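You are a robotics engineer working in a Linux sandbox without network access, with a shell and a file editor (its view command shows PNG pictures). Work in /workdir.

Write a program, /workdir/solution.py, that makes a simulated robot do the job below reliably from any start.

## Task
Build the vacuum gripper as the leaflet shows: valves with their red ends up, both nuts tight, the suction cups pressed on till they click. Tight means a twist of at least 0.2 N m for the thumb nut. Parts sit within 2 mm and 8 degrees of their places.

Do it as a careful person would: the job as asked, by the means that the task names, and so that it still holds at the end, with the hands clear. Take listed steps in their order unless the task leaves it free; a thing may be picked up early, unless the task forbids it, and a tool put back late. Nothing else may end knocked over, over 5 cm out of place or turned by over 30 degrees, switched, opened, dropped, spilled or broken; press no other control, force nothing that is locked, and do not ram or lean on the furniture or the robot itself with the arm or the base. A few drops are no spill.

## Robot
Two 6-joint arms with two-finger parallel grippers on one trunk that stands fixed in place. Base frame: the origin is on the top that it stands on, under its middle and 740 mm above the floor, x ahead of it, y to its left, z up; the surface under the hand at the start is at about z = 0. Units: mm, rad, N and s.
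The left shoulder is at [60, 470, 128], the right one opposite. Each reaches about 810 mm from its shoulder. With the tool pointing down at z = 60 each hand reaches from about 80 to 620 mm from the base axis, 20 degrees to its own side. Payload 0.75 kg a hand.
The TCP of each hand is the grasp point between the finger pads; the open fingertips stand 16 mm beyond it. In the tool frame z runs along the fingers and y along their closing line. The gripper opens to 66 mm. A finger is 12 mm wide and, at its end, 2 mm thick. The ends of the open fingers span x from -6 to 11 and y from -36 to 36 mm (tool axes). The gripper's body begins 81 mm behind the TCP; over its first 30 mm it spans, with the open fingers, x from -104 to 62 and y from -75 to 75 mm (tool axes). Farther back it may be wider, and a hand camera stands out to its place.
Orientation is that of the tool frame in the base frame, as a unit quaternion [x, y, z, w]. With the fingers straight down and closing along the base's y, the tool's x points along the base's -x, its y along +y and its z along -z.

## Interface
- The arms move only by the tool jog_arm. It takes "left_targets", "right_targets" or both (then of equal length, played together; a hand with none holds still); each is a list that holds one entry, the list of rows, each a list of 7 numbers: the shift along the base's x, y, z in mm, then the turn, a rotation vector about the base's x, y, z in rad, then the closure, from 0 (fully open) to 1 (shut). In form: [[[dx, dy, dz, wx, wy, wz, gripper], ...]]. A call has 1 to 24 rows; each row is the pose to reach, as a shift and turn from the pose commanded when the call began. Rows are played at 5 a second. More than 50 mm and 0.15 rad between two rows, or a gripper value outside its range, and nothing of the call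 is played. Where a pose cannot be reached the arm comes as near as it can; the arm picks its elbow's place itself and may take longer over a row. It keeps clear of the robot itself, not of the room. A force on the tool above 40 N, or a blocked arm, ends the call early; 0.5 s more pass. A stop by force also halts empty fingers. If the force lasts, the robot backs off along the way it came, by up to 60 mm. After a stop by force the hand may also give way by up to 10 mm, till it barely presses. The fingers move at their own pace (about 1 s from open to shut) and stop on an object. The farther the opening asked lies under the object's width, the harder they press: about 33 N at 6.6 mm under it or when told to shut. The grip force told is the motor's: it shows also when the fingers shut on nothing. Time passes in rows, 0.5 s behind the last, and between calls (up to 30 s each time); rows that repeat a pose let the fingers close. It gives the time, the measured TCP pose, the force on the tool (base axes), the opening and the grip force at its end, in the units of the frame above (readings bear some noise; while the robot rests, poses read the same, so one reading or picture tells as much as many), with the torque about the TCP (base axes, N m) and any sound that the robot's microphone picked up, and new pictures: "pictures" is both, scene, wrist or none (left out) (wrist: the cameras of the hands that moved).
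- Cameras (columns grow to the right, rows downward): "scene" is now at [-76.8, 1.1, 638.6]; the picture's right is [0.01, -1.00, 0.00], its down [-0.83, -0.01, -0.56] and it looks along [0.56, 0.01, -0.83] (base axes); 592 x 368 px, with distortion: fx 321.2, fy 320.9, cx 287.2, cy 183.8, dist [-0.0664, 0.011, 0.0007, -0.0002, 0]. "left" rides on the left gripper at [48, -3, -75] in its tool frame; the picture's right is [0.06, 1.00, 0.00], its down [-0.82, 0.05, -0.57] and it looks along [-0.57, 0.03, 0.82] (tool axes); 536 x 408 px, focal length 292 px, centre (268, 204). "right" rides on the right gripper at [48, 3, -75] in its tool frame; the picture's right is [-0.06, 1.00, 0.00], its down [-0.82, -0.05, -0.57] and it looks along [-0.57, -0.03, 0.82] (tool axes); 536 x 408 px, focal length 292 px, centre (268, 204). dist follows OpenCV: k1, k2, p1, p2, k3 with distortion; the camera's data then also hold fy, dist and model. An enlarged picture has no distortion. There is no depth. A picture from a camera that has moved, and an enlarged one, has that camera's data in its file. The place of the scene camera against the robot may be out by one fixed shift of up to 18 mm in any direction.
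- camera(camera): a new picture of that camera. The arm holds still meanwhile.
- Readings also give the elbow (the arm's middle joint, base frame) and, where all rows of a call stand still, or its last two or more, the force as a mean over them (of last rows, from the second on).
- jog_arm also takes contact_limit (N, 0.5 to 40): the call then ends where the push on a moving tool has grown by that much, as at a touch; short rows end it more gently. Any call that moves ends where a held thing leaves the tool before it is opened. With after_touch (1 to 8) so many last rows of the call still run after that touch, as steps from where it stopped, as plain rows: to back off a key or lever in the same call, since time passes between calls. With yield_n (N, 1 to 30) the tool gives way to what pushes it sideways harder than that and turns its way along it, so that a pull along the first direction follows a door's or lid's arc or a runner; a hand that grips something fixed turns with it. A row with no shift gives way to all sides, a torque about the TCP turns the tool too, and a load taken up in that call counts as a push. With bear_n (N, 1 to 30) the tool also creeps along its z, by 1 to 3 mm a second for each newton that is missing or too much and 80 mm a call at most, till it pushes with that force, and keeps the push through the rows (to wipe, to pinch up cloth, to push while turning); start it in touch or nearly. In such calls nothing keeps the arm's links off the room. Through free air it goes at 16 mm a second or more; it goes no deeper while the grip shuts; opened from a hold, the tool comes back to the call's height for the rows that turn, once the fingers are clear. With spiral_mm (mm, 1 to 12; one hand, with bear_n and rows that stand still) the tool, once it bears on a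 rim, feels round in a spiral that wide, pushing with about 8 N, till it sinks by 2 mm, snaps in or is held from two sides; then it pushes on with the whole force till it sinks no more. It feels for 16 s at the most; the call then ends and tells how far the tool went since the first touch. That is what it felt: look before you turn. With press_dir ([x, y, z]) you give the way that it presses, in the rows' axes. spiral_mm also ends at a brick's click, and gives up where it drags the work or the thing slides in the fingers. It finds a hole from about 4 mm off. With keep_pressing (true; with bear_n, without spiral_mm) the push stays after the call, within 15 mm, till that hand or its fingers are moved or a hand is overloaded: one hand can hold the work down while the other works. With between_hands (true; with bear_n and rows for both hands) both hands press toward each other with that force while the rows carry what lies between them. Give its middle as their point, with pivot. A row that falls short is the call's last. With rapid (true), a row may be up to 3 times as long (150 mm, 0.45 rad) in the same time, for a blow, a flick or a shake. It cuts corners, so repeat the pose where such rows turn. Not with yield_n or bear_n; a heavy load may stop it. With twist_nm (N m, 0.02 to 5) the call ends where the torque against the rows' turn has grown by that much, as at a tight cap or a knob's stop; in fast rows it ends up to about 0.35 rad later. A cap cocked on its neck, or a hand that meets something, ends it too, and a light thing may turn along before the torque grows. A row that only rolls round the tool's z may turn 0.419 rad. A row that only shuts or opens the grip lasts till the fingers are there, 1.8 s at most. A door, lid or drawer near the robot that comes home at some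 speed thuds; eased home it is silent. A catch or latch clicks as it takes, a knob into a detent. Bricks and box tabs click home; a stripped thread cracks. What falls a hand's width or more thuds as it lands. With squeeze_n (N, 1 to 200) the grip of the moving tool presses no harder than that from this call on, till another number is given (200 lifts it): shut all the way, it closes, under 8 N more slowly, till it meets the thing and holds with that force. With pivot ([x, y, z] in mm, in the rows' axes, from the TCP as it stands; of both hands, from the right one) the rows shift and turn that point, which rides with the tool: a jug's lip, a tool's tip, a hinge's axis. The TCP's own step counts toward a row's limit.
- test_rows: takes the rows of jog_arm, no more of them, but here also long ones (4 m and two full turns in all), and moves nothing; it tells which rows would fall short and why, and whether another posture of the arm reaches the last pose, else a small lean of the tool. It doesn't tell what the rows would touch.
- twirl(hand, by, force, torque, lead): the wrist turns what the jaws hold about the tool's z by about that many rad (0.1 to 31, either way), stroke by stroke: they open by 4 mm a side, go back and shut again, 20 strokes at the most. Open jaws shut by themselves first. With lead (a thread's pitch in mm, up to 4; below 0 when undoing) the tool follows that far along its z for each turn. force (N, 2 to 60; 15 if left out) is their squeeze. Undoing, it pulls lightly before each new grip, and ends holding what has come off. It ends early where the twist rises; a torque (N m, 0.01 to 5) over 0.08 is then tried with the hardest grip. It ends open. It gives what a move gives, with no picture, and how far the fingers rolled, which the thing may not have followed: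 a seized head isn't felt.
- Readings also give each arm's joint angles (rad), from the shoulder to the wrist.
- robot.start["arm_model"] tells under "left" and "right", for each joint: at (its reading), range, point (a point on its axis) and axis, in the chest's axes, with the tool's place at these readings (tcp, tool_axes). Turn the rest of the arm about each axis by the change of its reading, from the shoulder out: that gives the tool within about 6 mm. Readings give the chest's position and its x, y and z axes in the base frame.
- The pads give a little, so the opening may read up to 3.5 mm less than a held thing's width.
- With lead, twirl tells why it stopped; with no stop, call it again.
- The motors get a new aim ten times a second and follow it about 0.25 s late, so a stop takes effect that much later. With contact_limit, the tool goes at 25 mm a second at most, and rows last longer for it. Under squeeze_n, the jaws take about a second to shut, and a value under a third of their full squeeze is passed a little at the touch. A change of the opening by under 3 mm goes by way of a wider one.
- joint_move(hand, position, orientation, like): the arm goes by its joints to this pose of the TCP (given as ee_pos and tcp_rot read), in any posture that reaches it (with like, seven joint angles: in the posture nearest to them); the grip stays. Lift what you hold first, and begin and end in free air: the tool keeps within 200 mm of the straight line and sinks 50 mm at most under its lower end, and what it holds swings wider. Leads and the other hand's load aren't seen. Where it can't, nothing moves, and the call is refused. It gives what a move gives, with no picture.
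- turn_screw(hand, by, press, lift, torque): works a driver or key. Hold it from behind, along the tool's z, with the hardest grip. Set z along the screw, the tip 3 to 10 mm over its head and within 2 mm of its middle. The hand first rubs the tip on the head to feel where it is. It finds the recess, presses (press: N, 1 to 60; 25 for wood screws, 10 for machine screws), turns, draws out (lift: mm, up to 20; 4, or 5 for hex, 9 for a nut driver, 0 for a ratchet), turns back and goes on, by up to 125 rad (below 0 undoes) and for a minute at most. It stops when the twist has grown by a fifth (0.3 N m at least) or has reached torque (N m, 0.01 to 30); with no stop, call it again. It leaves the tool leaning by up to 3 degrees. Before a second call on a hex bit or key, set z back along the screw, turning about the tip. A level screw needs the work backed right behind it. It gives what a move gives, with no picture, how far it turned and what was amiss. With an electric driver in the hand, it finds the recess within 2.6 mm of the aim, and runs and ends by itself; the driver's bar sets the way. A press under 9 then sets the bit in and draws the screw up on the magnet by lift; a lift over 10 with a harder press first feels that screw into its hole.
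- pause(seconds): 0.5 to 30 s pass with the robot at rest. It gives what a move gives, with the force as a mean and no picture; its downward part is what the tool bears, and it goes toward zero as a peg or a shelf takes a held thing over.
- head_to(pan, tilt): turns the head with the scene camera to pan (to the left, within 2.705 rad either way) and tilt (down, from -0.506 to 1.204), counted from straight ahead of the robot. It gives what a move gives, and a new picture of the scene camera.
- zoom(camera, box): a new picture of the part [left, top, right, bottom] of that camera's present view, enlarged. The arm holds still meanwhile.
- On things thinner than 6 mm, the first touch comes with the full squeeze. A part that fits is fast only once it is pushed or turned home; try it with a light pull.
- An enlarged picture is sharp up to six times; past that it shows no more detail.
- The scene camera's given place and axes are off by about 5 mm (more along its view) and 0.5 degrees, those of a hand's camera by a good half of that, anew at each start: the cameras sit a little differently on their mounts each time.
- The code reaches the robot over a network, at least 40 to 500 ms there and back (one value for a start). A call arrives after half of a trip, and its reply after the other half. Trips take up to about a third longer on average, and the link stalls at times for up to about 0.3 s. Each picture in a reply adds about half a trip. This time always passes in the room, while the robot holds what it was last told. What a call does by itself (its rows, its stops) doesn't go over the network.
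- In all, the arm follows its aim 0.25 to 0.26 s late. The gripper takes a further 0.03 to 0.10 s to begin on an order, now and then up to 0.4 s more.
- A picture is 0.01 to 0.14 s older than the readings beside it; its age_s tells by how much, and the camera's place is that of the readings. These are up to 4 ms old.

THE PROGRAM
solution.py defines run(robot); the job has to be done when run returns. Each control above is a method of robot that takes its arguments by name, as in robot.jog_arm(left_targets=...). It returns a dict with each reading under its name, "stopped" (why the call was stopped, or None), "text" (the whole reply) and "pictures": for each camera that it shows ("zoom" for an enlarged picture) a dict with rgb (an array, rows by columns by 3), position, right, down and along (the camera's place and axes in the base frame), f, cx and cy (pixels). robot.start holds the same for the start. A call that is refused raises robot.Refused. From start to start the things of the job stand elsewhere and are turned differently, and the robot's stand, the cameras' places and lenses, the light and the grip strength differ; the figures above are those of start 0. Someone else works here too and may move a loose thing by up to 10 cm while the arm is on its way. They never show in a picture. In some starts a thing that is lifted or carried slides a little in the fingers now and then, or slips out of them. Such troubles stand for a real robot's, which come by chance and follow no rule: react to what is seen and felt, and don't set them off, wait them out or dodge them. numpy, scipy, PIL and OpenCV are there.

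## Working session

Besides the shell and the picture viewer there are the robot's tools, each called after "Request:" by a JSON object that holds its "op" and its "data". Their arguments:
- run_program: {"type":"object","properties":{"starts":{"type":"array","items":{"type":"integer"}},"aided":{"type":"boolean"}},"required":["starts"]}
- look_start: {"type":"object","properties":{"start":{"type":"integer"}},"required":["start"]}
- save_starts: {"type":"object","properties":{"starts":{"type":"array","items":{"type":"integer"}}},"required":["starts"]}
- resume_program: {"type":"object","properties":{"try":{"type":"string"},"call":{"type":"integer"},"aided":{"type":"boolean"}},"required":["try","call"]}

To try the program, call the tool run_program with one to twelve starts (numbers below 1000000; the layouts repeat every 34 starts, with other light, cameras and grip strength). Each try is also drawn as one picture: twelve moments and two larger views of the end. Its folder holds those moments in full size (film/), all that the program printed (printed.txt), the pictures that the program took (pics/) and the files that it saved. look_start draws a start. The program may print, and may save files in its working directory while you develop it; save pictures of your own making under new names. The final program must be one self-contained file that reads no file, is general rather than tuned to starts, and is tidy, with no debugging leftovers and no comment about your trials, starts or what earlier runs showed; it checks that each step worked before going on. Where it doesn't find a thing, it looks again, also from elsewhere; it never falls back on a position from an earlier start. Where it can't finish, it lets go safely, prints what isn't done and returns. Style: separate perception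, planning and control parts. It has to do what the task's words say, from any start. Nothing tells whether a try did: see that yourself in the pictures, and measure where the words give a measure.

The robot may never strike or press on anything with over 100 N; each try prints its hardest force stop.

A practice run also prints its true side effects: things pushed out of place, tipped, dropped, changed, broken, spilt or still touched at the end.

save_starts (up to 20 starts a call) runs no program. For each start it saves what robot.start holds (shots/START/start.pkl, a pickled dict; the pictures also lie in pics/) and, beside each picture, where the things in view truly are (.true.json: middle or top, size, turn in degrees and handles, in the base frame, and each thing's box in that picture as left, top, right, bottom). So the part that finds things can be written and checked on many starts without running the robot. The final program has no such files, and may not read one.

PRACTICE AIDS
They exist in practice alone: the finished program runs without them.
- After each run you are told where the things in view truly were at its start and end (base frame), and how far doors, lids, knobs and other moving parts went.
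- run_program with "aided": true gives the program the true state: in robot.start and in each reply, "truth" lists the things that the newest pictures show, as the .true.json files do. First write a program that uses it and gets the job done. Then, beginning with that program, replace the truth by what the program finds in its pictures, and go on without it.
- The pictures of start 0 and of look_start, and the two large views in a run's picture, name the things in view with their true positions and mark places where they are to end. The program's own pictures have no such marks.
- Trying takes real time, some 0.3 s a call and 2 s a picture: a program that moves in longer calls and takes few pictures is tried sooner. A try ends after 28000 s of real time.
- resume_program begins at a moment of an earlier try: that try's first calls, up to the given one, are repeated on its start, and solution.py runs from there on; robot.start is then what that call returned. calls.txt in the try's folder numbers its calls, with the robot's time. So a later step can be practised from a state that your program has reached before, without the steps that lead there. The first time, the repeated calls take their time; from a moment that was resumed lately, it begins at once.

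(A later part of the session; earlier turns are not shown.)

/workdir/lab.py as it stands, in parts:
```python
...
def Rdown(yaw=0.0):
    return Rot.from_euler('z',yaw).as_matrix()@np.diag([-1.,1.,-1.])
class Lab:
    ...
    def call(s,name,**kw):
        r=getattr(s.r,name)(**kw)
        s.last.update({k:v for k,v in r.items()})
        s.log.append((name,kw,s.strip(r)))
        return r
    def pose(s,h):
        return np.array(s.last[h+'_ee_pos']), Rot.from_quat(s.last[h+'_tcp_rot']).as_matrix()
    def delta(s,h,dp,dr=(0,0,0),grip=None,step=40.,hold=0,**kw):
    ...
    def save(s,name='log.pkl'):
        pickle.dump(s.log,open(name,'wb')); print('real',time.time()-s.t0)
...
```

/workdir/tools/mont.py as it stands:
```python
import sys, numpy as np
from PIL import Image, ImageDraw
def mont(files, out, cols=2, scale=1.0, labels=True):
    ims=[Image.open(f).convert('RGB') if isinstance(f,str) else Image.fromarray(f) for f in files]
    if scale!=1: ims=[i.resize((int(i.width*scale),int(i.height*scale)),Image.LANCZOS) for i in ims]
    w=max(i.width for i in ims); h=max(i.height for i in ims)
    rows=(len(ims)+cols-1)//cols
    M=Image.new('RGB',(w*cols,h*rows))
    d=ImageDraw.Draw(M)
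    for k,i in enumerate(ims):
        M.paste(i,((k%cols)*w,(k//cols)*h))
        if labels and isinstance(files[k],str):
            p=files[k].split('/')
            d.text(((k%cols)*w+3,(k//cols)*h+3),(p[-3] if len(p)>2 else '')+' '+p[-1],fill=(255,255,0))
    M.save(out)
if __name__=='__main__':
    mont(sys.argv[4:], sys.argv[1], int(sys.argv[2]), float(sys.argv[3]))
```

```bash
cd /workdir; cat > tools/geo.py <<'EOF'
import json, pickle, numpy as np, cv2
from scipy.spatial.transform import Rotation as Rot
from scipy.ndimage import map_coordinates, gaussian_filter
from PIL import Image
def loadpic(f):
    d=json.load(open(f.replace('.png','.json')))
    p={k:np.array(v) if isinstance(v,list) else v for k,v in d.items()}
    p['rgb']=np.array(Image.open(f).convert('RGB')); return p
def camRT(p):
    R=np.stack([p['right'],p['down'],p['along']],1)
    return Rot.from_matrix(R).as_matrix(), np.array(p['position'],float)
def proj(p,R,t,X):
    c=(X-t)@R
    return np.stack([p['cx']+p['f']*c[...,0]/c[...,2],p['cy']+p['f']*c[...,1]/c[...,2]],-1)
def seg(a,b,step=4.):
    a=np.array(a,float);b=np.array(b,float);n=max(2,int(np.linalg.norm(b-a)/step))
    s=(np.arange(n)+.5)/n
    return a+np.outer(s,b-a), np.tile((b-a)/np.linalg.norm(b-a),(n,1))
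def circ(c,r,n=20):
    a=np.arange(n)*2*np.pi/n
    return np.array(c)+r*np.stack([np.cos(a),np.sin(a),0*a],1), np.stack([-np.sin(a),np.cos(a),0*a],1)
def rect(c,w,h,step=4.,n=None):
    x,y,z=c; q=[(x-w/2,y-h/2,z),(x+w/2,y-h/2,z),(x+w/2,y+h/2,z),(x-w/2,y+h/2,z)]
    out=[]
    for i in range(4):
        L=(n or (w,h))[i%2]
        a=np.array(q[i],float);b=np.array(q[(i+1)%4],float);m=max(2,int(L/step)); s=(np.arange(m)+.5)/m
        out.append((a+np.outer(s,b-a), np.tile((b-a)/np.linalg.norm(b-a),(m,1))))
    return cat(out)
def cat(l): return np.concatenate([a for a,b in l]),np.concatenate([b for a,b in l])
def edges(img,uv,nrm,rng,sig=1.0):
    s=np.arange(-rng-1,rng+1.01,0.5)
    tan=np.stack([-nrm[:,1],nrm[:,0]],1)
    prof=0
    for o in (-1.5,0,1.5):
        pts=uv[:,None]+s[None,:,None]*nrm[:,None]+o*tan[:,None]
        prof=prof+np.stack([map_coordinates(img[...,c],[pts[...,1]-.5,pts[...,0]-.5],order=1,mode='nearest') for c in range(3)],-1)/3
    g=np.linalg.norm(prof[:,2:]-prof[:,:-2],axis=-1); s=s[1:-1]
    w=g*np.exp(-.5*(s/(rng*.8))**2)
    w[:,[0,-1]]=0
    k=w.argmax(1).clip(1,len(s)-2); i=np.arange(len(k))
    a,b,c=g[i,k-1],g[i,k],g[i,k+1]
    off=np.clip(.5*(a-c)/np.minimum(a-2*b+c,-1e-6),-1,1)
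    return s[k]+.5*off,b
def draw(p,uv,name=None,scale=2,col=(255,255,0),im=None):
    if im is None: im=cv2.resize(p['rgb'],None,fx=scale,fy=scale,interpolation=cv2.INTER_CUBIC)
    for u,v in uv:
        if abs(u)<5000 and abs(v)<5000: cv2.circle(im,(int(u*scale),int(v*scale)),1,col,-1)
    if name: Image.fromarray(im).save(name)
    return im
EOF
cat > tools/t2.py <<'EOF'
import sys; sys.path.insert(0,'tools')
from geo import *
from scipy.optimize import least_squares
from mont import mont
G0=dict(top=30,rw=182,rh=104,floor=16,bx=68,by=32,br=8.2,fx=-38,fr=13.3,ex=38,ew=19.6,eh=33,W=240,H=120)
def model(g):
    l=[rect((0,0,g['top']),g['W'],g['H'],n=(240,120)),rect((0,0,g['top']),g['rw'],g['rh'],n=(182,104))]
    l+=[circ((sx*g['bx'],sy*g['by'],g['floor']),g['br']) for sx in(-1,0,1) for sy in(-1,1)]
    l+=[circ((g['fx'],0,g['floor']),g['fr'],30),rect((g['ex'],0,g['floor']),g['ew'],g['eh'],3,n=(20,33))]
    return cat(l)
fs=['runs/002_start0/pics/004_zoom.png']+[f'runs/003_start0/pics/{n}.png' for n in ('009_zoom','010_zoom','011_zoom','020_right','023_right','027_right','031_right','034_right','071_right','072_zoom')]+['runs/002_start0/pics/010_zoom.png','runs/002_start0/pics/000_left.png']
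pics=[loadpic(f) for f in fs]
Rh=Rot.from_euler('z',-83,degrees=True).as_matrix(); th=np.array([301,29,0])-Rh@[0,10,0]
P,T=model(G0)
cams=[]; 
for p in pics:
    R,t=camRT(p); R=Rh.T@R; t=Rh.T@(t-th)
    p['R0'],p['t0']=R,t
    img=gaussian_filter(p['rgb'].astype(float),(1,1,0)); p['img']=img
    gy,gx=np.gradient(np.log(img.mean(2)+5)); dark=cv2.dilate((img.max(2)<48).astype(np.uint8),np.ones((7,7)))
    p['dark']=dark
    gx[dark>0]=0; gy[dark>0]=0
    # coarse: search over tool-ish rotations
    best=(-1,)
    gxx=gaussian_filter(np.minimum(np.hypot(gx,gy),.03)*gx/(np.hypot(gx,gy)+1e-9)*gx/(np.hypot(gx,gy)+1e-9),2)
    mag=gaussian_filter(np.minimum(np.hypot(gx,gy),.03),2)
    for roll in np.radians(np.arange(-6,7,2)):
      for dz in (-.06,-.03,0,.03,.06):
        t2=t*[1,1,1+dz]
        R2=R@Rot.from_rotvec([0,0,roll]).as_matrix()
        uv=proj(p,R2,t2,P); m=int(0.13*p['f']) if p['f']<1000 else 40
        can=np.zeros((mag.shape[0]+2*m,mag.shape[1]+2*m),np.float32)
        q=np.round(uv).astype(int)+m; ok=(q>=0).all(1)&(q[:,0]<can.shape[1])&(q[:,1]<can.shape[0])
        can[q[ok,1],q[ok,0]]=1
        S=cv2.matchTemplate(can,(mag-mag.mean()).astype(np.float32),cv2.TM_CCORR)
        j,i=np.unravel_index(S.argmax(),S.shape)
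        if S.max()>best[0]: best=(S.max(),R2,t2,m-i,m-j)
    _,R,t,du,dv=best
    c=(P-t)@R; dist=np.median(c[:,2])
    t=t-R@[du*dist/p['f'],dv*dist/p['f'],0]
    cams.append([R,t])
def measure(p,R,t,g,rng):
    P,T=model(g); uv=proj(p,R,t,P); d=proj(p,R,t,P+T*.1)-uv; d/=np.linalg.norm(d,axis=1)[:,None]; n=np.stack([-d[:,1],d[:,0]],1)
    h,w=p['dark'].shape
    ok=(uv[:,0]>4)&(uv[:,1]>4)&(uv[:,0]<w-4)&(uv[:,1]<h-4)
    q=uv.astype(int).clip(0,[w-1,h-1]); ok&=p['dark'][q[:,1],q[:,0]]==0
    o,s=edges(p['img'],uv,n,rng); ok&=s>3
    return ok,(uv+o[:,None]*n)[ok],n[ok]
def upd(R,t,x): return Rot.from_rotvec(x[:3]).as_matrix()@R,t+x[3:6]
for k,p in enumerate(pics):
    for rng in (10,10,8,6,4,3,3):
        R,t=cams[k]; ok,e,n=measure(p,R,t,G0,rng)
        f=lambda x:np.r_[((proj(p,*upd(R,t,x),P[ok])-e)*n).sum(1)]
        x=least_squares(f,np.zeros(6),loss='cauchy',f_scale=rng/4,x_scale=[.01]*3+[1]*3).x; cams[k]=upd(R,t,x)
keys=[k for k in G0 if k not in('top','W')]; g=dict(G0)
for rng in (3,2,2):
    M=[measure(p,*cams[k],g,rng) for k,p in enumerate(pics)]
    def f(x):
        gg=dict(g); gg.update({k:g[k]+x[i] for i,k in enumerate(keys)}); P,_=model(gg); x=x[len(keys):].reshape(-1,6)
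        return np.concatenate([((proj(p,*upd(*cams[k],x[k]),P[M[k][0]])-M[k][1])*M[k][2]).sum(1) for k,p in enumerate(pics)])
    r=least_squares(f,np.zeros(len(keys)+6*len(pics)),loss='cauchy',f_scale=.4,x_scale=[1]*len(keys)+([.01]*3+[1]*3)*len(pics),max_nfev=15)
    g.update({k:g[k]+r.x[i] for i,k in enumerate(keys)}); x=r.x[len(keys):].reshape(-1,6); cams=[upd(*cams[k],x[k]) for k in range(len(pics))]
    print({k:round(float(v),2) for k,v in g.items()},np.median(abs(r.fun)))
ims=[]
for k,p in enumerate(pics):
    R,t=cams[k]
    print(fs[k][-14:],'dt',np.round(Rh@(t-p['t0']),1),'drot',np.round(np.degrees(Rh@Rot.from_matrix(R@p['R0'].T).as_rotvec()),2))
    ims.append(draw(p,proj(p,R,t,model(g)[0]),scale=1))
mont(ims[:12],'v/a.png',4,0.8)
EOF
python3 tools/t2.py
```

```text
{'top': 30.0, 'rw': 182.33, 'rh': 104.32, 'floor': 15.81, 'bx': 68.1, 'by': 31.99, 'br': 8.03, 'fx': -38.03, 'fr': 13.07, 'ex': 38.02, 'ew': 19.39, 'eh': 33.24, 'W': 240.0, 'H': 120.0} 0.16545618102627946
{'top': 30.0, 'rw': 182.35, 'rh': 104.32, 'floor': 15.81, 'bx': 68.1, 'by': 32.0, 'br': 8.03, 'fx': -38.03, 'fr': 13.07, 'ex': 38.02, 'ew': 19.4, 'eh': 33.24, 'W': 240.0, 'H': 120.01} 0.1603227261360313
{'top': 30.0, 'rw': 182.35, 'rh': 104.32, 'floor': 15.81, 'bx': 68.1, 'by': 32.0, 'br': 8.03, 'fx': -38.03, 'fr': 13.07, 'ex': 38.02, 'ew': 19.4, 'eh': 33.24, 'W': 240.0, 'H': 120.0} 0.15889279681932914
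s/004_zoom.png dt [-12.2   8.9   1.8] drot [ 0.38  0.1  -0.37]
s/009_zoom.png dt [-10.6   8.1   3.1] drot [ 0.41  0.24 -0.35]
s/010_zoom.png dt [-12.4   7.6   1.5] drot [ 0.47  0.06 -0.35]
s/011_zoom.png dt [-11.9   8.8   1.9] drot [ 0.36  0.1  -0.35]
/020_right.png dt [-1.7  1.1 -5.1] drot [ 0.38  0.01 -0.54]
/023_right.png dt [-25.9  -0.3 -10.7] drot [ 0.95 -7.48 -0.52]
/027_right.png dt [-0.5  3.1 -4.9] drot [ 0.05  0.29 -0.55]
/031_right.png dt [-2.4  1.2 -5. ] drot [ 0.41 -0.24 -0.52]
/034_right.png dt [-2.3  3.7 -5.2] drot [-0.05 -0.29 -0.55]
/071_right.png dt [-2.4  3.2 -4.9] drot [-0.13 -0.23 -0.62]
s/072_zoom.png dt [ 0.1  2.8 -5.6] drot [ 0.01  0.47 -0.52]
s/010_zoom.png dt [-2.3  1.6 -4.9] drot [ 0.33 -0.14 -0.55]
s/000_left.png dt [ 5.  -2.4 -0.3] drot [2.01 0.18 0.17]
```

View /workdir/v/a.png

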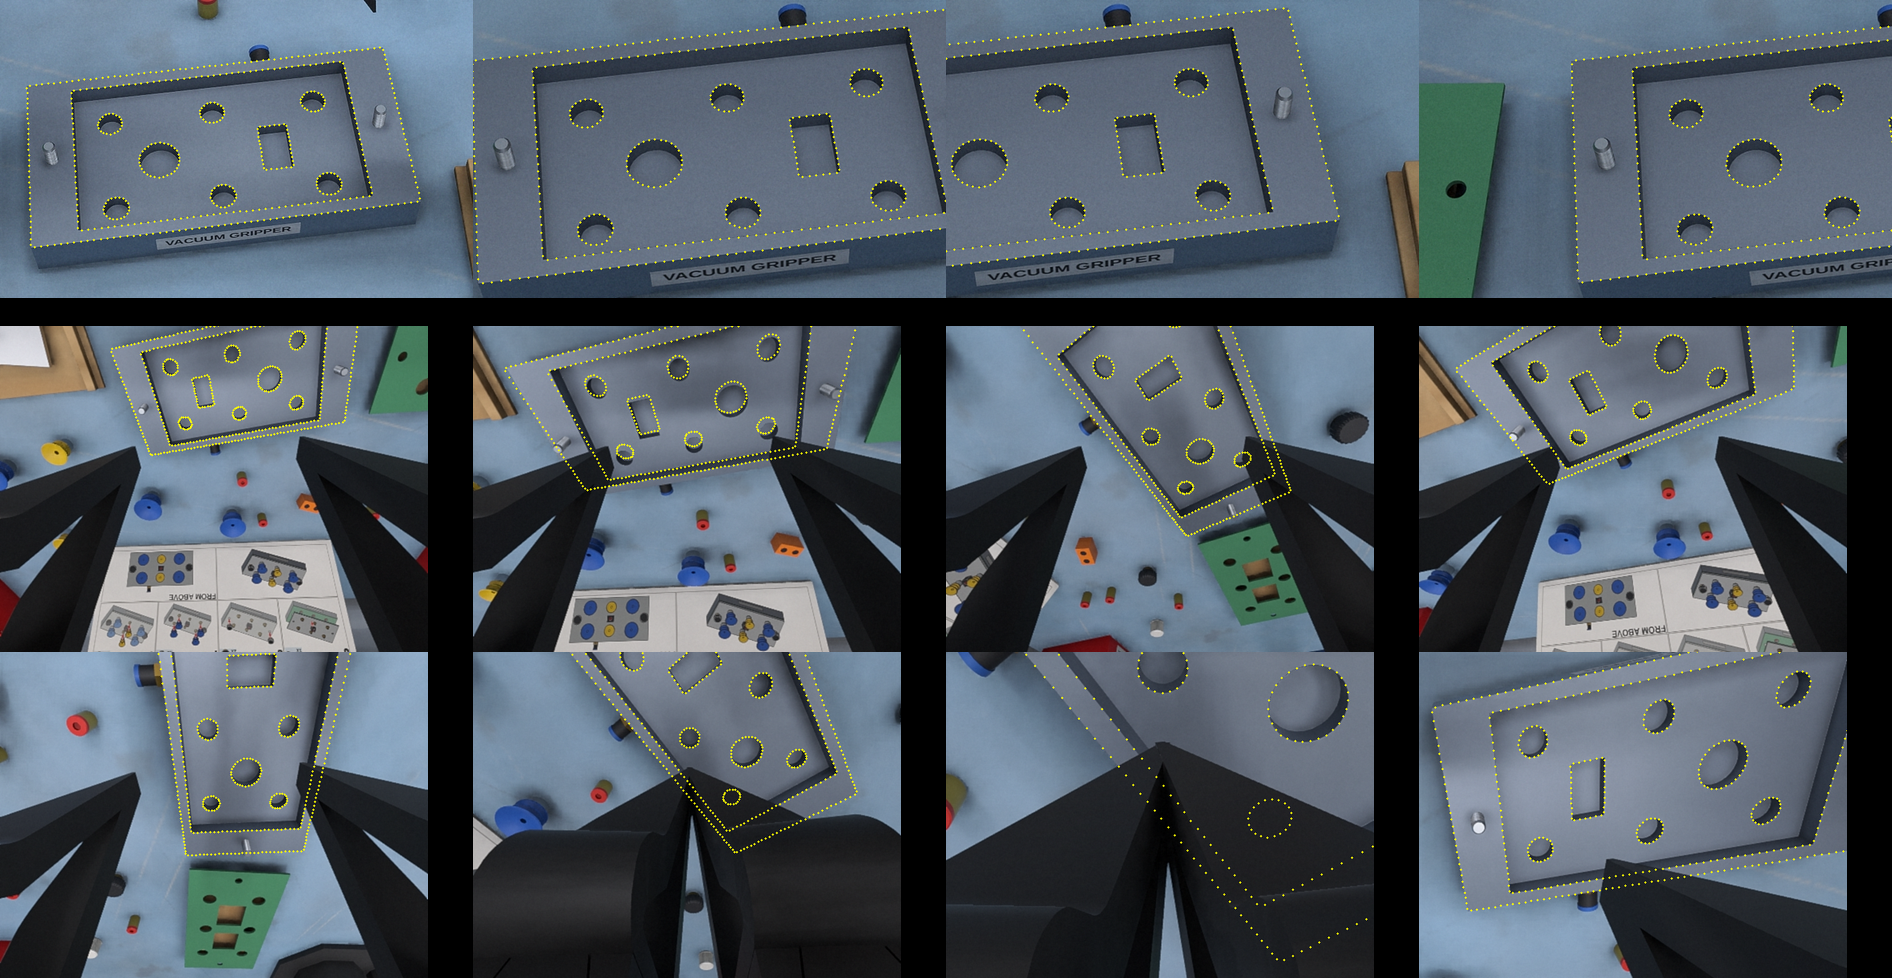

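```bash
cd /workdir
cat > exp.py <<'EOF'
class Cmd:
    def __init__(s,L,h):
        s.L=L; s.h=h; s.p,s.R=L.pose(h); s.rec=[]
    def go(s,p,R=None,tag='',**kw):
        R=s.R if R is None else R
        r=s.L.delta(s.h,np.array(p,float)-s.p,Rot.from_matrix(R@s.R.T).as_rotvec(),**kw)
        s.p=np.array(p,float); s.R=R; s.note(tag,r); return r
    def note(s,tag,r):
        h=s.h
        s.rec.append(dict(tag=tag,cp=s.p.copy(),cR=s.R.copy(),p=r[h+'_ee_pos'],quat=r[h+'_tcp_rot'],q=r[h+'_joint angles'],f=r[h+'_ft_force'],m=r[h+'_moment'],t=r['time_s'],stopped=r['stopped'],pic=r.get('pictures',{}).get(h)))
def run(robot):
    L=Lab(robot); rng=np.random.default_rng(1)
    H=[t for t in robot.start['truth'] if 'housing' in t['name']][0]; c=np.array(H['centre'])
    C={h:Cmd(L,h) for h in('left','right')}
    try:
        for h,sg in (('left',1),('right',-1)): C[h].go([300,sg*400,250],Rdown(0))
        for h,sg in (('left',1),('right',-1)):
            A=C[h]; sh=np.array([60,sg*470,0.])
            for i in range(14):
                while True:
                    a=rng.uniform(-np.pi,np.pi); d=rng.uniform(20,200); z=rng.uniform(90,200)
                    P=np.array([c[0]-d*np.cos(a),c[1]-d*np.sin(a),z]); az=np.arctan2(*(P-sh)[1::-1])
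                    rel=(a-az+np.pi)%(2*np.pi)-np.pi
                    if abs(rel)>2.4 or d>z*1.2 or P[0]<120 or P[0]>480: continue
                    R=Rot.from_rotvec(np.r_[rng.normal(size=2)*.15,0]).as_matrix()@Rdown(az+rel)
                    W=P-200*R[:,2]-sh-[0,0,128]
                    if np.linalg.norm(W)<590: break
                mid=Rdown(az)
                A.go((A.p+P)/2+[0,0,10],Rdown(np.arctan2(*((A.p+P)/2-sh)[1::-1])),'mid')
                A.go(P,R,'view',pictures='wrist')
            P=sh+(c-sh)*[1,1,0]*(520/np.linalg.norm((c-sh)[:2]))+[0,0,90]
            A.go(A.p,Rdown(np.arctan2(*(A.p-sh)[1::-1])),'mid')
            A.go(P,Rdown(0),'home')
            if h=='right':
              for i in range(40):
                A.go(P+rng.uniform(-1,1,3)*(15 if i<20 else 4),tag='rand')
                if i%5==0: A.note('pause',L.call('pause',seconds=2.0))
              for i in range(12): A.go(P+[0,0,-i],tag='down')
              for i in range(12): A.go(P+[i,0,-11],tag='x')
            A.go([300,sg*400,250],Rdown(0))
    finally:
        pickle.dump(dict(H=H,model=robot.start['arm_model'],rec={h:C[h].rec for h in C}),open('rec.pkl','wb'))
        print('real',time.time()-L.t0)
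EOF
cat lab.py exp.py > solution.py
```

```text
(no output)
```

Request:
{"op": "run_program", "data": {"starts": [1,4,6], "aided": true}}

```text
start 1: the program ran to its end; ended at 231 s after 136 calls; force stops 0; side effects: none; picture: runs/004_start1/film.png
truly, at the start (base frame, mm): gripper housing middle [290.0, -40.0, 24.0], turned -90.0 degrees; check valve middle [139.0, 215.0, 11.0], turned -73.0 degrees; check valve middle [493.0, 141.0, 11.0], turned 61.0 degrees; check valve middle [457.0, 253.0, 11.0], turned -97.0 degrees; check valve middle [441.0, 121.0, 11.0], turned -138.0 degrees; check valve middle [513.0, -124.0, 11.0], turned 161.0 degrees; check valve middle [406.0, 90.0, 11.0], turned 14.0 degrees; filter cartridge middle [430.0, 321.0, 11.0], turned -108.0 degrees; ejector cartridge middle [412.0, 212.0, 11.0], turned 55.0 degrees; fiber gasket middle [291.0, 255.0, 16.0], turned -94.0 degrees; cup plate middle [344.0, -346.0, 26.0], turned -96.0 degrees; thumb nut middle [456.0, -36.0, 10.0], turned -131.0 degrees; thumb nut middle [130.0, -45.0, 10.0], turned -171.0 degrees; large suction cup middle [400.0, 33.0, 18.0], turned 171.0 degrees; large suction cup middle [140.0, -262.0, 18.0], turned 141.0 degrees; large suction cup middle [429.0, -164.0, 18.0], turned 86.0 degrees
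truly, at the end (base frame, mm): gripper housing middle [290.0, -40.0, 24.0], turned -90.0 degrees; check valve middle [139.0, 215.0, 11.0], turned -73.0 degrees; check valve middle [493.0, 141.0, 11.0], turned 61.0 degrees; check valve middle [457.0, 253.0, 11.0], turned -97.0 degrees; check valve middle [441.0, 121.0, 11.0], turned -138.0 degrees; check valve middle [513.0, -124.0, 11.0], turned 161.0 degrees; check valve middle [406.0, 90.0, 11.0], turned 14.0 degrees; filter cartridge middle [430.0, 321.0, 11.0], turned -108.0 degrees; ejector cartridge middle [412.0, 212.0, 11.0], turned 55.0 degrees; fiber gasket middle [291.0, 255.0, 16.0], turned -94.0 degrees; cup plate middle [344.0, -346.0, 26.0], turned -96.0 degrees; thumb nut middle [456.0, -36.0, 10.0], turned -131.0 degrees; thumb nut middle [130.0, -45.0, 10.0], turned -171.0 degrees; large suction cup middle [400.0, 33.0, 18.0], turned 171.0 degrees; large suction cup middle [140.0, -262.0, 18.0], turned 141.0 degrees; large suction cup middle [429.0, -164.0, 18.0], turned 86.0 degrees
real 253.09988737106323

start 4: the program ran to its end; ended at 220 s after 136 calls; force stops 0; side effects: none; picture: runs/004_start4/film.png
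truly, at the start (base frame, mm): gripper housing middle [201.0, -1.0, 24.0], turned 177.0 degrees; check valve middle [372.0, -24.0, 11.0], turned 55.0 degrees; check valve middle [357.0, 114.0, 11.0], turned 91.0 degrees; check valve middle [458.0, 142.0, 11.0], turned 95.0 degrees; check valve middle [359.0, 244.0, 11.0], turned 136.0 degrees; check valve middle [479.0, 25.0, 11.0], turned 80.0 degrees; check valve middle [459.0, 259.0, 11.0], turned -36.0 degrees; filter cartridge middle [322.0, 157.0, 11.0], turned -31.0 degrees; ejector cartridge middle [483.0, 334.0, 11.0], turned 53.0 degrees; fiber gasket middle [175.0, 244.0, 16.0], turned -91.0 degrees; cup plate middle [304.0, -305.0, 26.0], turned -91.0 degrees; thumb nut middle [490.0, -65.0, 10.0], turned 78.0 degrees; thumb nut middle [497.0, -215.0, 10.0], turned -27.0 degrees; large suction cup middle [484.0, -344.0, 18.0], turned 78.0 degrees; large suction cup middle [138.0, -263.0, 18.0], turned 62.0 degrees; large suction cup middle [416.0, -342.0, 18.0], turned -82.0 degrees
truly, at the end (base frame, mm): gripper housing middle [201.0, -1.0, 24.0], turned 177.0 degrees; check valve middle [372.0, -24.0, 11.0], turned 55.0 degrees; check valve middle [357.0, 114.0, 11.0], turned 91.0 degrees; check valve middle [458.0, 142.0, 11.0], turned 95.0 degrees; check valve middle [359.0, 244.0, 11.0], turned 136.0 degrees; check valve middle [479.0, 25.0, 11.0], turned 80.0 degrees; check valve middle [459.0, 259.0, 11.0], turned -36.0 degrees; filter cartridge middle [322.0, 157.0, 11.0], turned -31.0 degrees; ejector cartridge middle [483.0, 334.0, 11.0], turned 53.0 degrees; fiber gasket middle [175.0, 244.0, 16.0], turned -91.0 degrees; cup plate middle [304.0, -305.0, 26.0], turned -91.0 degrees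; thumb nut middle [490.0, -65.0, 10.0], turned 78.0 degrees; thumb nut middle [497.0, -215.0, 10.0], turned -27.0 degrees; large suction cup middle [484.0, -344.0, 18.0], turned 78.0 degrees; large suction cup middle [138.0, -263.0, 18.0], turned 62.0 degrees; large suction cup middle [416.0, -342.0, 18.0], turned -82.0 degrees
real 246.60915446281433

start 6: the program ran to its end; ended at 282 s after 136 calls; force stops 0; side effects: none; picture: runs/004_start6/film.png
truly, at the start (base frame, mm): gripper housing middle [245.0, -42.0, 24.0], turned 65.0 degrees; check valve middle [394.0, -141.0, 11.0], turned 81.0 degrees; check valve middle [128.0, 188.0, 11.0], turned 27.0 degrees; check valve middle [439.0, 223.0, 11.0], turned -104.0 degrees; check valve middle [476.0, -21.0, 11.0], turned 103.0 degrees; check valve middle [403.0, 92.0, 11.0], turned -32.0 degrees; check valve middle [512.0, 173.0, 11.0], turned 126.0 degrees; filter cartridge middle [440.0, 347.0, 11.0], turned 150.0 degrees; ejector cartridge middle [392.0, 207.0, 11.0], turned 94.0 degrees; fiber gasket middle [288.0, 240.0, 16.0], turned -92.0 degrees; cup plate middle [322.0, -348.0, 26.0], turned -77.0 degrees; thumb nut middle [495.0, 27.0, 10.0], turned 135.0 degrees; thumb nut middle [386.0, 161.0, 10.0], turned -18.0 degrees; large suction cup middle [469.0, -343.0, 18.0], turned -83.0 degrees; large suction cup middle [403.0, -1.0, 18.0], turned -3.0 degrees; large suction cup middle [425.0, -68.0, 18.0], turned 5.0 degrees
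truly, at the end (base frame, mm): gripper housing middle [245.0, -42.0, 24.0], turned 65.0 degrees; check valve middle [394.0, -141.0, 11.0], turned 81.0 degrees; check valve middle [128.0, 188.0, 11.0], turned 27.0 degrees; check valve middle [439.0, 223.0, 11.0], turned -104.0 degrees; check valve middle [476.0, -21.0, 11.0], turned 103.0 degrees; check valve middle [403.0, 92.0, 11.0], turned -32.0 degrees; check valve middle [512.0, 173.0, 11.0], turned 126.0 degrees; filter cartridge middle [440.0, 347.0, 11.0], turned 150.0 degrees; ejector cartridge middle [392.0, 207.0, 11.0], turned 94.0 degrees; fiber gasket middle [288.0, 240.0, 16.0], turned -92.0 degrees; cup plate middle [322.0, -348.0, 26.0], turned -77.0 degrees; thumb nut middle [495.0, 27.0, 10.0], turned 135.0 degrees; thumb nut middle [386.0, 161.0, 10.0], turned -18.0 degrees; large suction cup middle [469.0, -343.0, 18.0], turned -83.0 degrees; large suction cup middle [403.0, -1.0, 18.0], turned -3.0 degrees; large suction cup middle [425.0, -68.0, 18.0], turned 5.0 degrees
real 327.54420495033264
```

```bash
cd /workdir; ls runs
```

```text
002_start0
003_start0
004_start1
004_start4
004_start6
```

```bash
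cd /workdir; cat > tools/kin.py <<'EOF'
import numpy as np
from scipy.spatial.transform import Rotation as Rot
J=[0,1,3,4,5,6]
class Kin:
    def __init__(s,m,chest=(0,0,128)):
        s.q0=np.array(m['at'])[J]; s.pt=np.array(m['point'])[J]+chest; ax=np.array(m['axis'])[J]; s.ax=ax/np.linalg.norm(ax,axis=1)[:,None]
        s.p=np.array(m['tcp'])+chest; s.R=Rot.from_matrix(np.array(m['tool_axes']).T).as_matrix(); s.rng=np.array(m['range'])[J]
    def fk(s,q):
        R=np.eye(3); t=np.zeros(3); A=[];Pn=[]
        for i in range(6):
            A.append(R@s.ax[i]); Pn.append(R@s.pt[i]+t)
            Ri=Rot.from_rotvec(s.ax[i]*(q[i]-s.q0[i])).as_matrix()
            t=t+R@(s.pt[i]-Ri@s.pt[i]); R=R@Ri
        p=R@s.p+t; A=np.array(A);Pn=np.array(Pn)
        s.A,s.Pn=A,Pn
        return p,R@s.R,np.r_[np.cross(A,p-Pn).T,A.T]
    def ik(s,p,R,q):
        q=np.array(q,float)
        for _ in range(30):
            p0,R0,Jm=s.fk(q); e=np.r_[p-p0,Rot.from_matrix(R@R0.T).as_rotvec()]
            q+=np.clip(np.linalg.solve(Jm,e),-.2,.2)
        return q
EOF
cat > tools/t3.py <<'EOF'
import sys,pickle; sys.path.insert(0,'tools')
from kin import *
np.set_printoptions(precision=1,suppress=True,linewidth=200,floatmode='fixed')
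d=pickle.load(open(f'runs/{sys.argv[1]}/rec.pkl','rb'))
K=Kin(d['model']['right']); prev=None
for r in d['rec']['right']:
    q=np.array(r['q'])[J]; c=K.ik(r['cp'],r['cR'],q); p=K.fk(q)[0]
    if prev is not None and r['tag'] not in('mid',):
        print('%-5s'%r['tag'],'dc',np.array2string((c-prev[0])*1e3,formatter={'float':lambda x:'%4.0f'%x}),'c-q',np.array2string((c-q)*1e3,formatter={'float':lambda x:'%3.0f'%x}),'err',np.array(r['p'])-r['cp'],'f',r['f'], '%.1f'%(r['t']-prev[2]))
    prev=c,q,r['t']
print(q, p-r['p'])
EOF
python3 tools/t3.py 004_start1
```

```text
view  dc [ 290  430 -343  -25 -154  448] c-q [  1   8 -15  -7   1   3] err [-2.5 -3.0 -0.5] f [-0.5, -2.6, 0.8] 1.8
view  dc [  20  -11  122  -22 -234 1860] c-q [ -4  -8   4  16 -10 -10] err [ 0.1 -1.1 -2.4] f [1.2, 1.8, 0.6] 3.5
view  dc [  43 -103  158  -79 -233 2221] c-q [ -6 -28  12  19 -18 -11] err [  1.0  -0.8 -10.8] f [2.0, 4.9, -0.3] 3.9
view  dc [-208   -7   -9   67   -9 -1841] c-q [  3 -28  43  -8 -52  -3] err [-0.6 -0.7 -0.9] f [-3.8, -3.6, -1.8] 3.1
view  dc [  25  -57  122   89 -143 -1928] c-q [  4 -42  42  -2 -48  -5] err [ 1.5 -1.3 -8.4] f [0.4, -0.5, -0.5] 3.5
view  dc [ 220  -69  175  -76 -102 1319] c-q [ -4 -17  -2   8   0  -0] err [-0.3  0.4 -8.2] f [1.7, 5.9, 0.3] 2.2
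view  dc [ -83 -117  241   24 -273  353] c-q [  1 -16   6  -2 -12   7] err [-0.1 -0.3 -4.9] f [2.0, 4.2, 1.0] 1.4
view  dc [  11  111  -73  -39    4  608] c-q [  6  10 -15  -9   5   7] err [-0.6 -2.8  0.5] f [-0.9, -4.0, -0.7] 1.7
view  dc [ -77  -69   99  109 -213 -2071] c-q [  3 -34  27  -1 -48  -1] err [-1.1 -2.7 -9.2] f [0.2, 0.9, 0.4] 3.7
view  dc [  57    9   80 -159 -130 -2305] c-q [  4 -47  42  -7 -52  -0] err [  0.4  -1.8 -12.2] f [3.3, 6.7, -1.0] 4.2
view  dc [-136 -115  193  228  -69 -1110] c-q [  7 -32  22  -9 -25  -0] err [ 1.8  0.7 -6.6] f [3.2, 4.1, 0.2] 2.0
view  dc [ 170  114 -130   12   95 1446] c-q [  0   6 -11  12   1  -2] err [ 1.7 -2.9 -0.2] f [-1.2, -5.1, -1.0] 2.7
view  dc [-244  238 -372   42  283 -1759] c-q [  6 -24  38 -14 -45  -1] err [-0.7 -0.8 -0.2] f [-4.0, -4.3, -0.4] 2.9
view  dc [ 169  153 -261  145   86 2049] c-q [ -4  -6   8  19 -16  -1] err [ 0.9 -2.2 -1.8] f [-1.9, -6.7, -2.1] 3.5
home  dc [-237  -90  343    1 -254 1079] c-q [  1 -23  -2   4  -3   6] err [  0.2  -2.2 -12.2] f [3.3, 7.5, -0.7] 2.6
rand  dc [  32    5  -41    0   36   32] c-q [ -1 -18 -18   4   7   7] err [ -1.7  -3.4 -14.2] f [-0.6, -0.5, -1.5] 0.9
pause dc [   0   -0    0    0   -0    0] c-q [ -1 -16 -15   4   5   5] err [ -1.3  -2.9 -12.8] f [-0.8, -1.0, -1.5] 2.6
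rand  dc [ -48   45  -14   -0  -31  -48] c-q [  2   7 -17   4  -3  -6] err [-0.6 -4.7 -0.9] f [-1.6, -4.9, -0.5] 0.9
rand  dc [  18  -63   63    0   -1   18] c-q [ -1 -23  -1   4  -2  -0] err [ -0.1  -1.5 -12.5] f [3.2, 6.6, -0.1] 0.8
rand  dc [   9   31  -11    0  -20    9] c-q [  1   8 -13   4  -3  -2] err [-0.7 -3.7 -0.1] f [-2.0, -3.8, 0.2] 0.8
rand  dc [  -2  -21   14   -0    7   -2] c-q [ -1 -13  -3   4   4  -4] err [-0.2 -0.4 -7.6] f [2.1, 4.6, 0.4] 0.9
rand  dc [  23   30  -79   -0   49   23] c-q [ -1   8 -21   4   6   0] err [-0.7 -3.1 -1.5] f [-2.5, -4.8, -1.8] 0.9
pause dc [   0    0    0    0   -0    0] c-q [ -1   8 -17   4   5   0] err [-0.8 -2.9 -1.3] f [-1.5, -4.4, -0.8] 2.6
rand  dc [ -52  -30   28   -0    2  -52] c-q [  5 -23   3   4   3  -5] err [  2.8  -1.1 -10.8] f [4.0, 5.6, 0.8] 0.9
rand  dc [  18   82  -71    0  -11   18] c-q [ -0   8 -19   4  -3   1] err [-0.9 -4.6 -1.4] f [-4.0, -4.2, -0.4] 0.8
rand  dc [   1  -95  127    0  -32    1] c-q [  1 -25   2   4  -3  -0] err [  0.6  -1.6 -11.8] f [2.3, 7.1, 0.5] 0.9
rand  dc [   4  -39   82    0  -43    4] c-q [  2 -23   2   4  -6   1] err [  0.9  -2.1 -11.2] f [3.6, 6.8, -0.9] 1.0
rand  dc [ -12   42 -125   -0   83  -12] c-q [ -3   8 -18   4   5  -5] err [-1.4 -2.3 -1.4] f [-2.6, -4.4, 0.0] 0.9
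pause dc [   0   -0    0   -0   -0    0] c-q [ -3   6 -13   4   2  -5] err [-1.1 -2.1 -0.9] f [-1.9, -4.9, -1.2] 2.6
rand  dc [  10  -20   52    0  -32   10] c-q [  2 -14  -1   4  -4   1] err [ 1.5 -2.5 -7.5] f [1.9, 5.6, -0.1] 0.9
rand  dc [  -4   12   34    0  -45   -4] c-q [ -2  -3  -0   4  -5  -3] err [-0.6 -1.2 -1.4] f [2.2, 2.5, 1.4] 0.8
rand  dc [  -5  101 -215   -0  114   -5] c-q [ -2   9 -23   4  11  -3] err [-1.6 -2.4 -1.9] f [-2.3, -5.4, -1.2] 1.0
rand  dc [  27  -63  156    0  -93   27] c-q [  0 -24   0   4  -2   2] err [  0.4  -1.6 -12.5] f [3.8, 6.6, -0.1] 0.8
rand  dc [  -7  -20   16   -0    4   -7] c-q [ -1 -21  -7   4   6  -4] err [ -0.6  -1.9 -13.1] f [2.7, 6.7, 0.2] 0.9
pause dc [   0   -0    0   -0    0    0] c-q [ -1 -20  -8   4   6  -4] err [ -0.7  -2.2 -12.8] f [3.0, 5.5, -0.8] 2.6
rand  dc [  10   54  -73   -0   19   10] c-q [  2  10 -26   4  12   1] err [-0.1 -3.8 -1.9] f [-2.9, -5.9, 0.0] 0.9
rand  dc [ -39  -83  154    0  -71  -39] c-q [  2 -20  -3   4   2  -5] err [  0.8  -2.3 -11.4] f [3.6, 4.8, -0.6] 0.8
rand  dc [  46   67 -182   -0  115   46] c-q [ -3  14 -31   4  15   1] err [-2.1 -2.9 -2.2] f [-1.8, -4.8, -1.4] 0.9
rand  dc [ -59  -65  118   -0  -53  -59] c-q [  3 -25  -2   4   3  -4] err [  1.5  -1.9 -12.9] f [3.0, 6.6, -0.5] 0.9
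rand  dc [  32   25  -31    0    6   32] c-q [ -2   2 -19   4   9   2] err [-1.3 -2.4 -4.5] f [-2.6, -4.7, -1.7] 0.9
pause dc [   0   -0    0   -0   -0    0] c-q [ -2   2 -17   4   9   2] err [-1.1 -2.1 -4.2] f [-1.6, -2.8, -0.7] 2.6
rand  dc [   2    3    7    0  -10    2] c-q [  0   5 -10   4   0   1] err [ 0.2 -2.3 -0.5] f [-0.6, -2.6, 0.2] 0.9
rand  dc [  -1    2   -1   -0   -1   -1] c-q [ -1   6 -12   4   1   0] err [-0.3 -2.1  0.2] f [-0.5, -2.1, 0.4] 0.8
rand  dc [   1   -7    3   -0    3    1] c-q [ -0  -1  -8   4   5   1] err [ 0.6 -1.2 -2.3] f [0.0, -0.7, 0.1] 0.9
rand  dc [  -5   14  -27   -0   13   -5] c-q [ -4   8 -19   4   8  -4] err [-2.4 -1.9 -1.0] f [-2.5, -4.8, -0.9] 0.8
rand  dc [  -4   -9   29    0  -19   -4] c-q [ -1  -1  -4   4   0  -2] err [-0.2 -0.7 -1.1] f [1.5, 2.0, 1.1] 0.9
pause dc [  -0    0    0   -0   -0    0] c-q [ -1  -1  -4   4   2  -2] err [-0.1 -0.7 -1.6] f [0.4, 1.9, 0.6] 2.6
rand  dc [   6  -11    8    0    4    6] c-q [  3 -13  -1   4   6   2] err [ 2.0 -1.0 -6.6] f [1.3, 3.8, 0.0] 0.9
rand  dc [  -2    2   -7   -0    6   -2] c-q [ -1 -11  -8   4   5  -0] err [-0.0 -1.7 -7.9] f [0.6, 0.6, -1.2] 0.8
rand  dc [   2    7  -18   -0   11    2] c-q [  1  -2 -17   4   8   2] err [ 0.7 -3.4 -6.2] f [-0.7, -2.7, -1.3] 0.9
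rand  dc [  -6    3   15    0  -18   -6] c-q [ -2   1  -8   4   4  -3] err [-1.2 -0.8 -2.1] f [0.6, 2.5, 2.2] 0.8
rand  dc [  -1   -4   -9   -0   13   -1] c-q [ -2  -3 -17   4   8  -2] err [-1.6 -2.1 -7.0] f [-1.0, -2.3, -0.6] 0.9
pause dc [   0    0    0    0    0    0] c-q [ -2  -3 -17   4   8  -2] err [-1.5 -2.1 -6.5] f [-1.0, -1.9, -0.3] 2.6
rand  dc [  10   -2   10    0   -7   10] c-q [  2  -6  -5   4   1   3] err [ 1.1 -2.4 -4.7] f [1.6, 3.1, 0.4] 0.9
rand  dc [ -11    1    8   -0  -10  -11] c-q [ -2  -4  -4   4  -0  -3] err [-0.8 -0.7 -3.4] f [2.2, 3.6, 1.1] 0.8
rand  dc [   6    7  -16    0    9    6] c-q [  3   3 -18   4   7   2] err [ 0.8 -3.5 -3.8] f [-2.0, -5.2, -0.5] 0.9
rand  dc [  -4   -2   -8   -0   10   -4] c-q [ -1   1 -19   4  10  -2] err [-1.5 -2.0 -5.1] f [-2.5, -3.8, -1.5] 0.8
rand  dc [   4   15  -26   -0   11    4] c-q [  2  11 -23   4   9   1] err [-0.3 -3.6 -1.3] f [-2.3, -5.9, -0.5] 0.9
pause dc [   0    0   -0   -0    0    0] c-q [  2   9 -18   4   7   1] err [-0.1 -2.9 -1.2] f [-2.7, -4.4, -0.1] 2.6
rand  dc [   4   -0   13    0  -12    4] c-q [  2   6  -6   4   2   1] err [ 1.2 -1.5  1.6] f [0.0, 0.8, 1.5] 0.9
rand  dc [   1   -5   -8   -0   13    1] c-q [  1   2 -14   4   8   0] err [ 0.6 -2.5 -3.3] f [-1.2, -3.3, -0.5] 0.8
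rand  dc [  -3   11    1    0  -13   -3] c-q [ -2   8 -13   4  -2  -3] err [-1.1 -2.6  0.3] f [-2.1, -3.9, 0.1] 0.9
rand  dc [   4  -25   23    0    2    4] c-q [  2 -18   1   4   2   1] err [ 1.3 -0.8 -8.8] f [2.6, 5.4, -0.3] 0.8
down  dc [  -1    5    2    0   -7   -1] c-q [ -0 -12  -2   4  -1  -0] err [ 0.3 -1.3 -7.0] f [3.2, 4.6, 0.6] 0.9
down  dc [   0    1    2    0   -3   -0] c-q [ -0 -12  -3   4  -0  -0] err [ 0.2 -1.3 -6.8] f [2.5, 5.0, 0.2] 0.8
down  dc [   0    1    2    0   -3   -0] c-q [ -0 -11  -3   4   1  -0] err [ 0.2 -1.5 -6.6] f [2.8, 4.7, 0.8] 0.9
down  dc [   0    1    2    0   -3   -0] c-q [ -0 -10  -3   4  -1  -0] err [ 0.2 -1.5 -6.0] f [2.3, 3.6, -0.2] 0.8
down  dc [   0    1    2    0   -3   -0] c-q [ -0  -8  -3   4   2  -0] err [-0.1 -1.5 -5.9] f [2.3, 4.4, 0.5] 0.9
down  dc [   0    1    2    0   -3   -0] c-q [ -0  -7  -3   4   0  -0] err [ 0.0 -1.3 -4.9] f [2.1, 2.9, 0.8] 0.8
down  dc [   0    1    2    0   -3   -0] c-q [ -0  -6  -5   4  -1  -0] err [ 0.2 -1.5 -4.8] f [2.3, 3.3, 1.3] 0.9
down  dc [   0    1    2    0   -3   -0] c-q [ -0  -6  -4   4  -1  -0] err [ 0.0 -1.8 -4.6] f [2.1, 4.6, 1.2] 0.8
down  dc [   0    1    2    0   -3   -0] c-q [ -0  -5  -6   4   1  -0] err [ 0.1 -1.8 -4.5] f [2.2, 3.4, 0.8] 0.9
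down  dc [   0    1    2    0   -3   -0] c-q [ -0  -4  -9   4   1  -0] err [-0.1 -2.0 -4.7] f [2.0, 2.8, 0.7] 0.8
down  dc [   0    1    2    0   -3   -0] c-q [ -0  -3  -7   4  -0  -0] err [ 0.0 -1.9 -3.9] f [1.7, 2.8, 0.3] 0.9
down  dc [   0    1    2    0   -3   -0] c-q [ -0  -3  -8   4   2  -0] err [-0.1 -2.0 -3.7] f [2.5, 2.5, 1.4] 0.8
x     dc [   0    0    0    0    0    0] c-q [ -0  -3  -8   4   2  -0] err [-0.1 -2.1 -3.8] f [2.4, 3.0, 0.5] 0.8
x     dc [  -2    2   -3   -0    1   -2] c-q [ -2  -1 -11   4   4  -2] err [-1.1 -2.1 -3.8] f [0.8, 1.9, 0.6] 0.9
x     dc [  -2    2   -3   -0    1   -2] c-q [ -3   1 -14   4   5  -4] err [-1.8 -2.3 -3.8] f [-0.5, 0.1, -0.4] 0.9
x     dc [  -2    2   -3   -0    1   -2] c-q [ -3   3 -18   4   7  -1] err [-1.5 -2.9 -3.8] f [-1.3, -3.1, -0.3] 0.8
x     dc [  -2    2   -3   -0    1   -2] c-q [ -2   5 -18   4   7  -1] err [-1.5 -2.7 -2.8] f [-2.1, -3.9, -1.4] 0.8
x     dc [  -2    2   -3   -0    1   -2] c-q [ -2   7 -18   4   7  -2] err [-1.3 -2.7 -1.7] f [-2.1, -4.8, -0.7] 0.9
x     dc [  -2    2   -3   -0    2   -2] c-q [ -3   9 -16   4   6  -1] err [-1.4 -2.4 -0.8] f [-2.7, -4.9, -0.5] 0.9
x     dc [  -2    2   -3   -0    2   -2] c-q [ -2  11 -19   4   8  -3] err [-2.0 -2.4 -0.7] f [-3.4, -5.4, -0.6] 0.8
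x     dc [  -2    2   -4   -0    2   -2] c-q [ -2   9 -20   4   7  -3] err [-1.4 -2.3 -1.4] f [-2.5, -4.8, -1.1] 0.9
x     dc [  -2    2   -4   -0    2   -2] c-q [ -2   8 -19   4   8  -2] err [-1.4 -2.3 -0.8] f [-3.0, -5.6, -0.7] 0.8
x     dc [  -2    2   -4   -0    2   -2] c-q [ -3  10 -22   4   9  -4] err [-2.2 -2.3 -0.7] f [-2.7, -5.2, -1.2] 0.9
x     dc [  -2    2   -4   -0    2   -2] c-q [ -2  10 -19   4   7  -5] err [-1.7 -2.2 -0.4] f [-3.0, -5.0, -0.9] 0.8
      dc [-777 -1012  774   -1  238 -777] c-q [  5 -12   3  -5  -4   2] err [ 1.1  0.2 -1.8] f [0.4, -0.2, -1.6] 2.9
[ 0.3 -0.3  1.9  0.0  1.6  0.3] [ 0.1 -0.2 -0.1]
```

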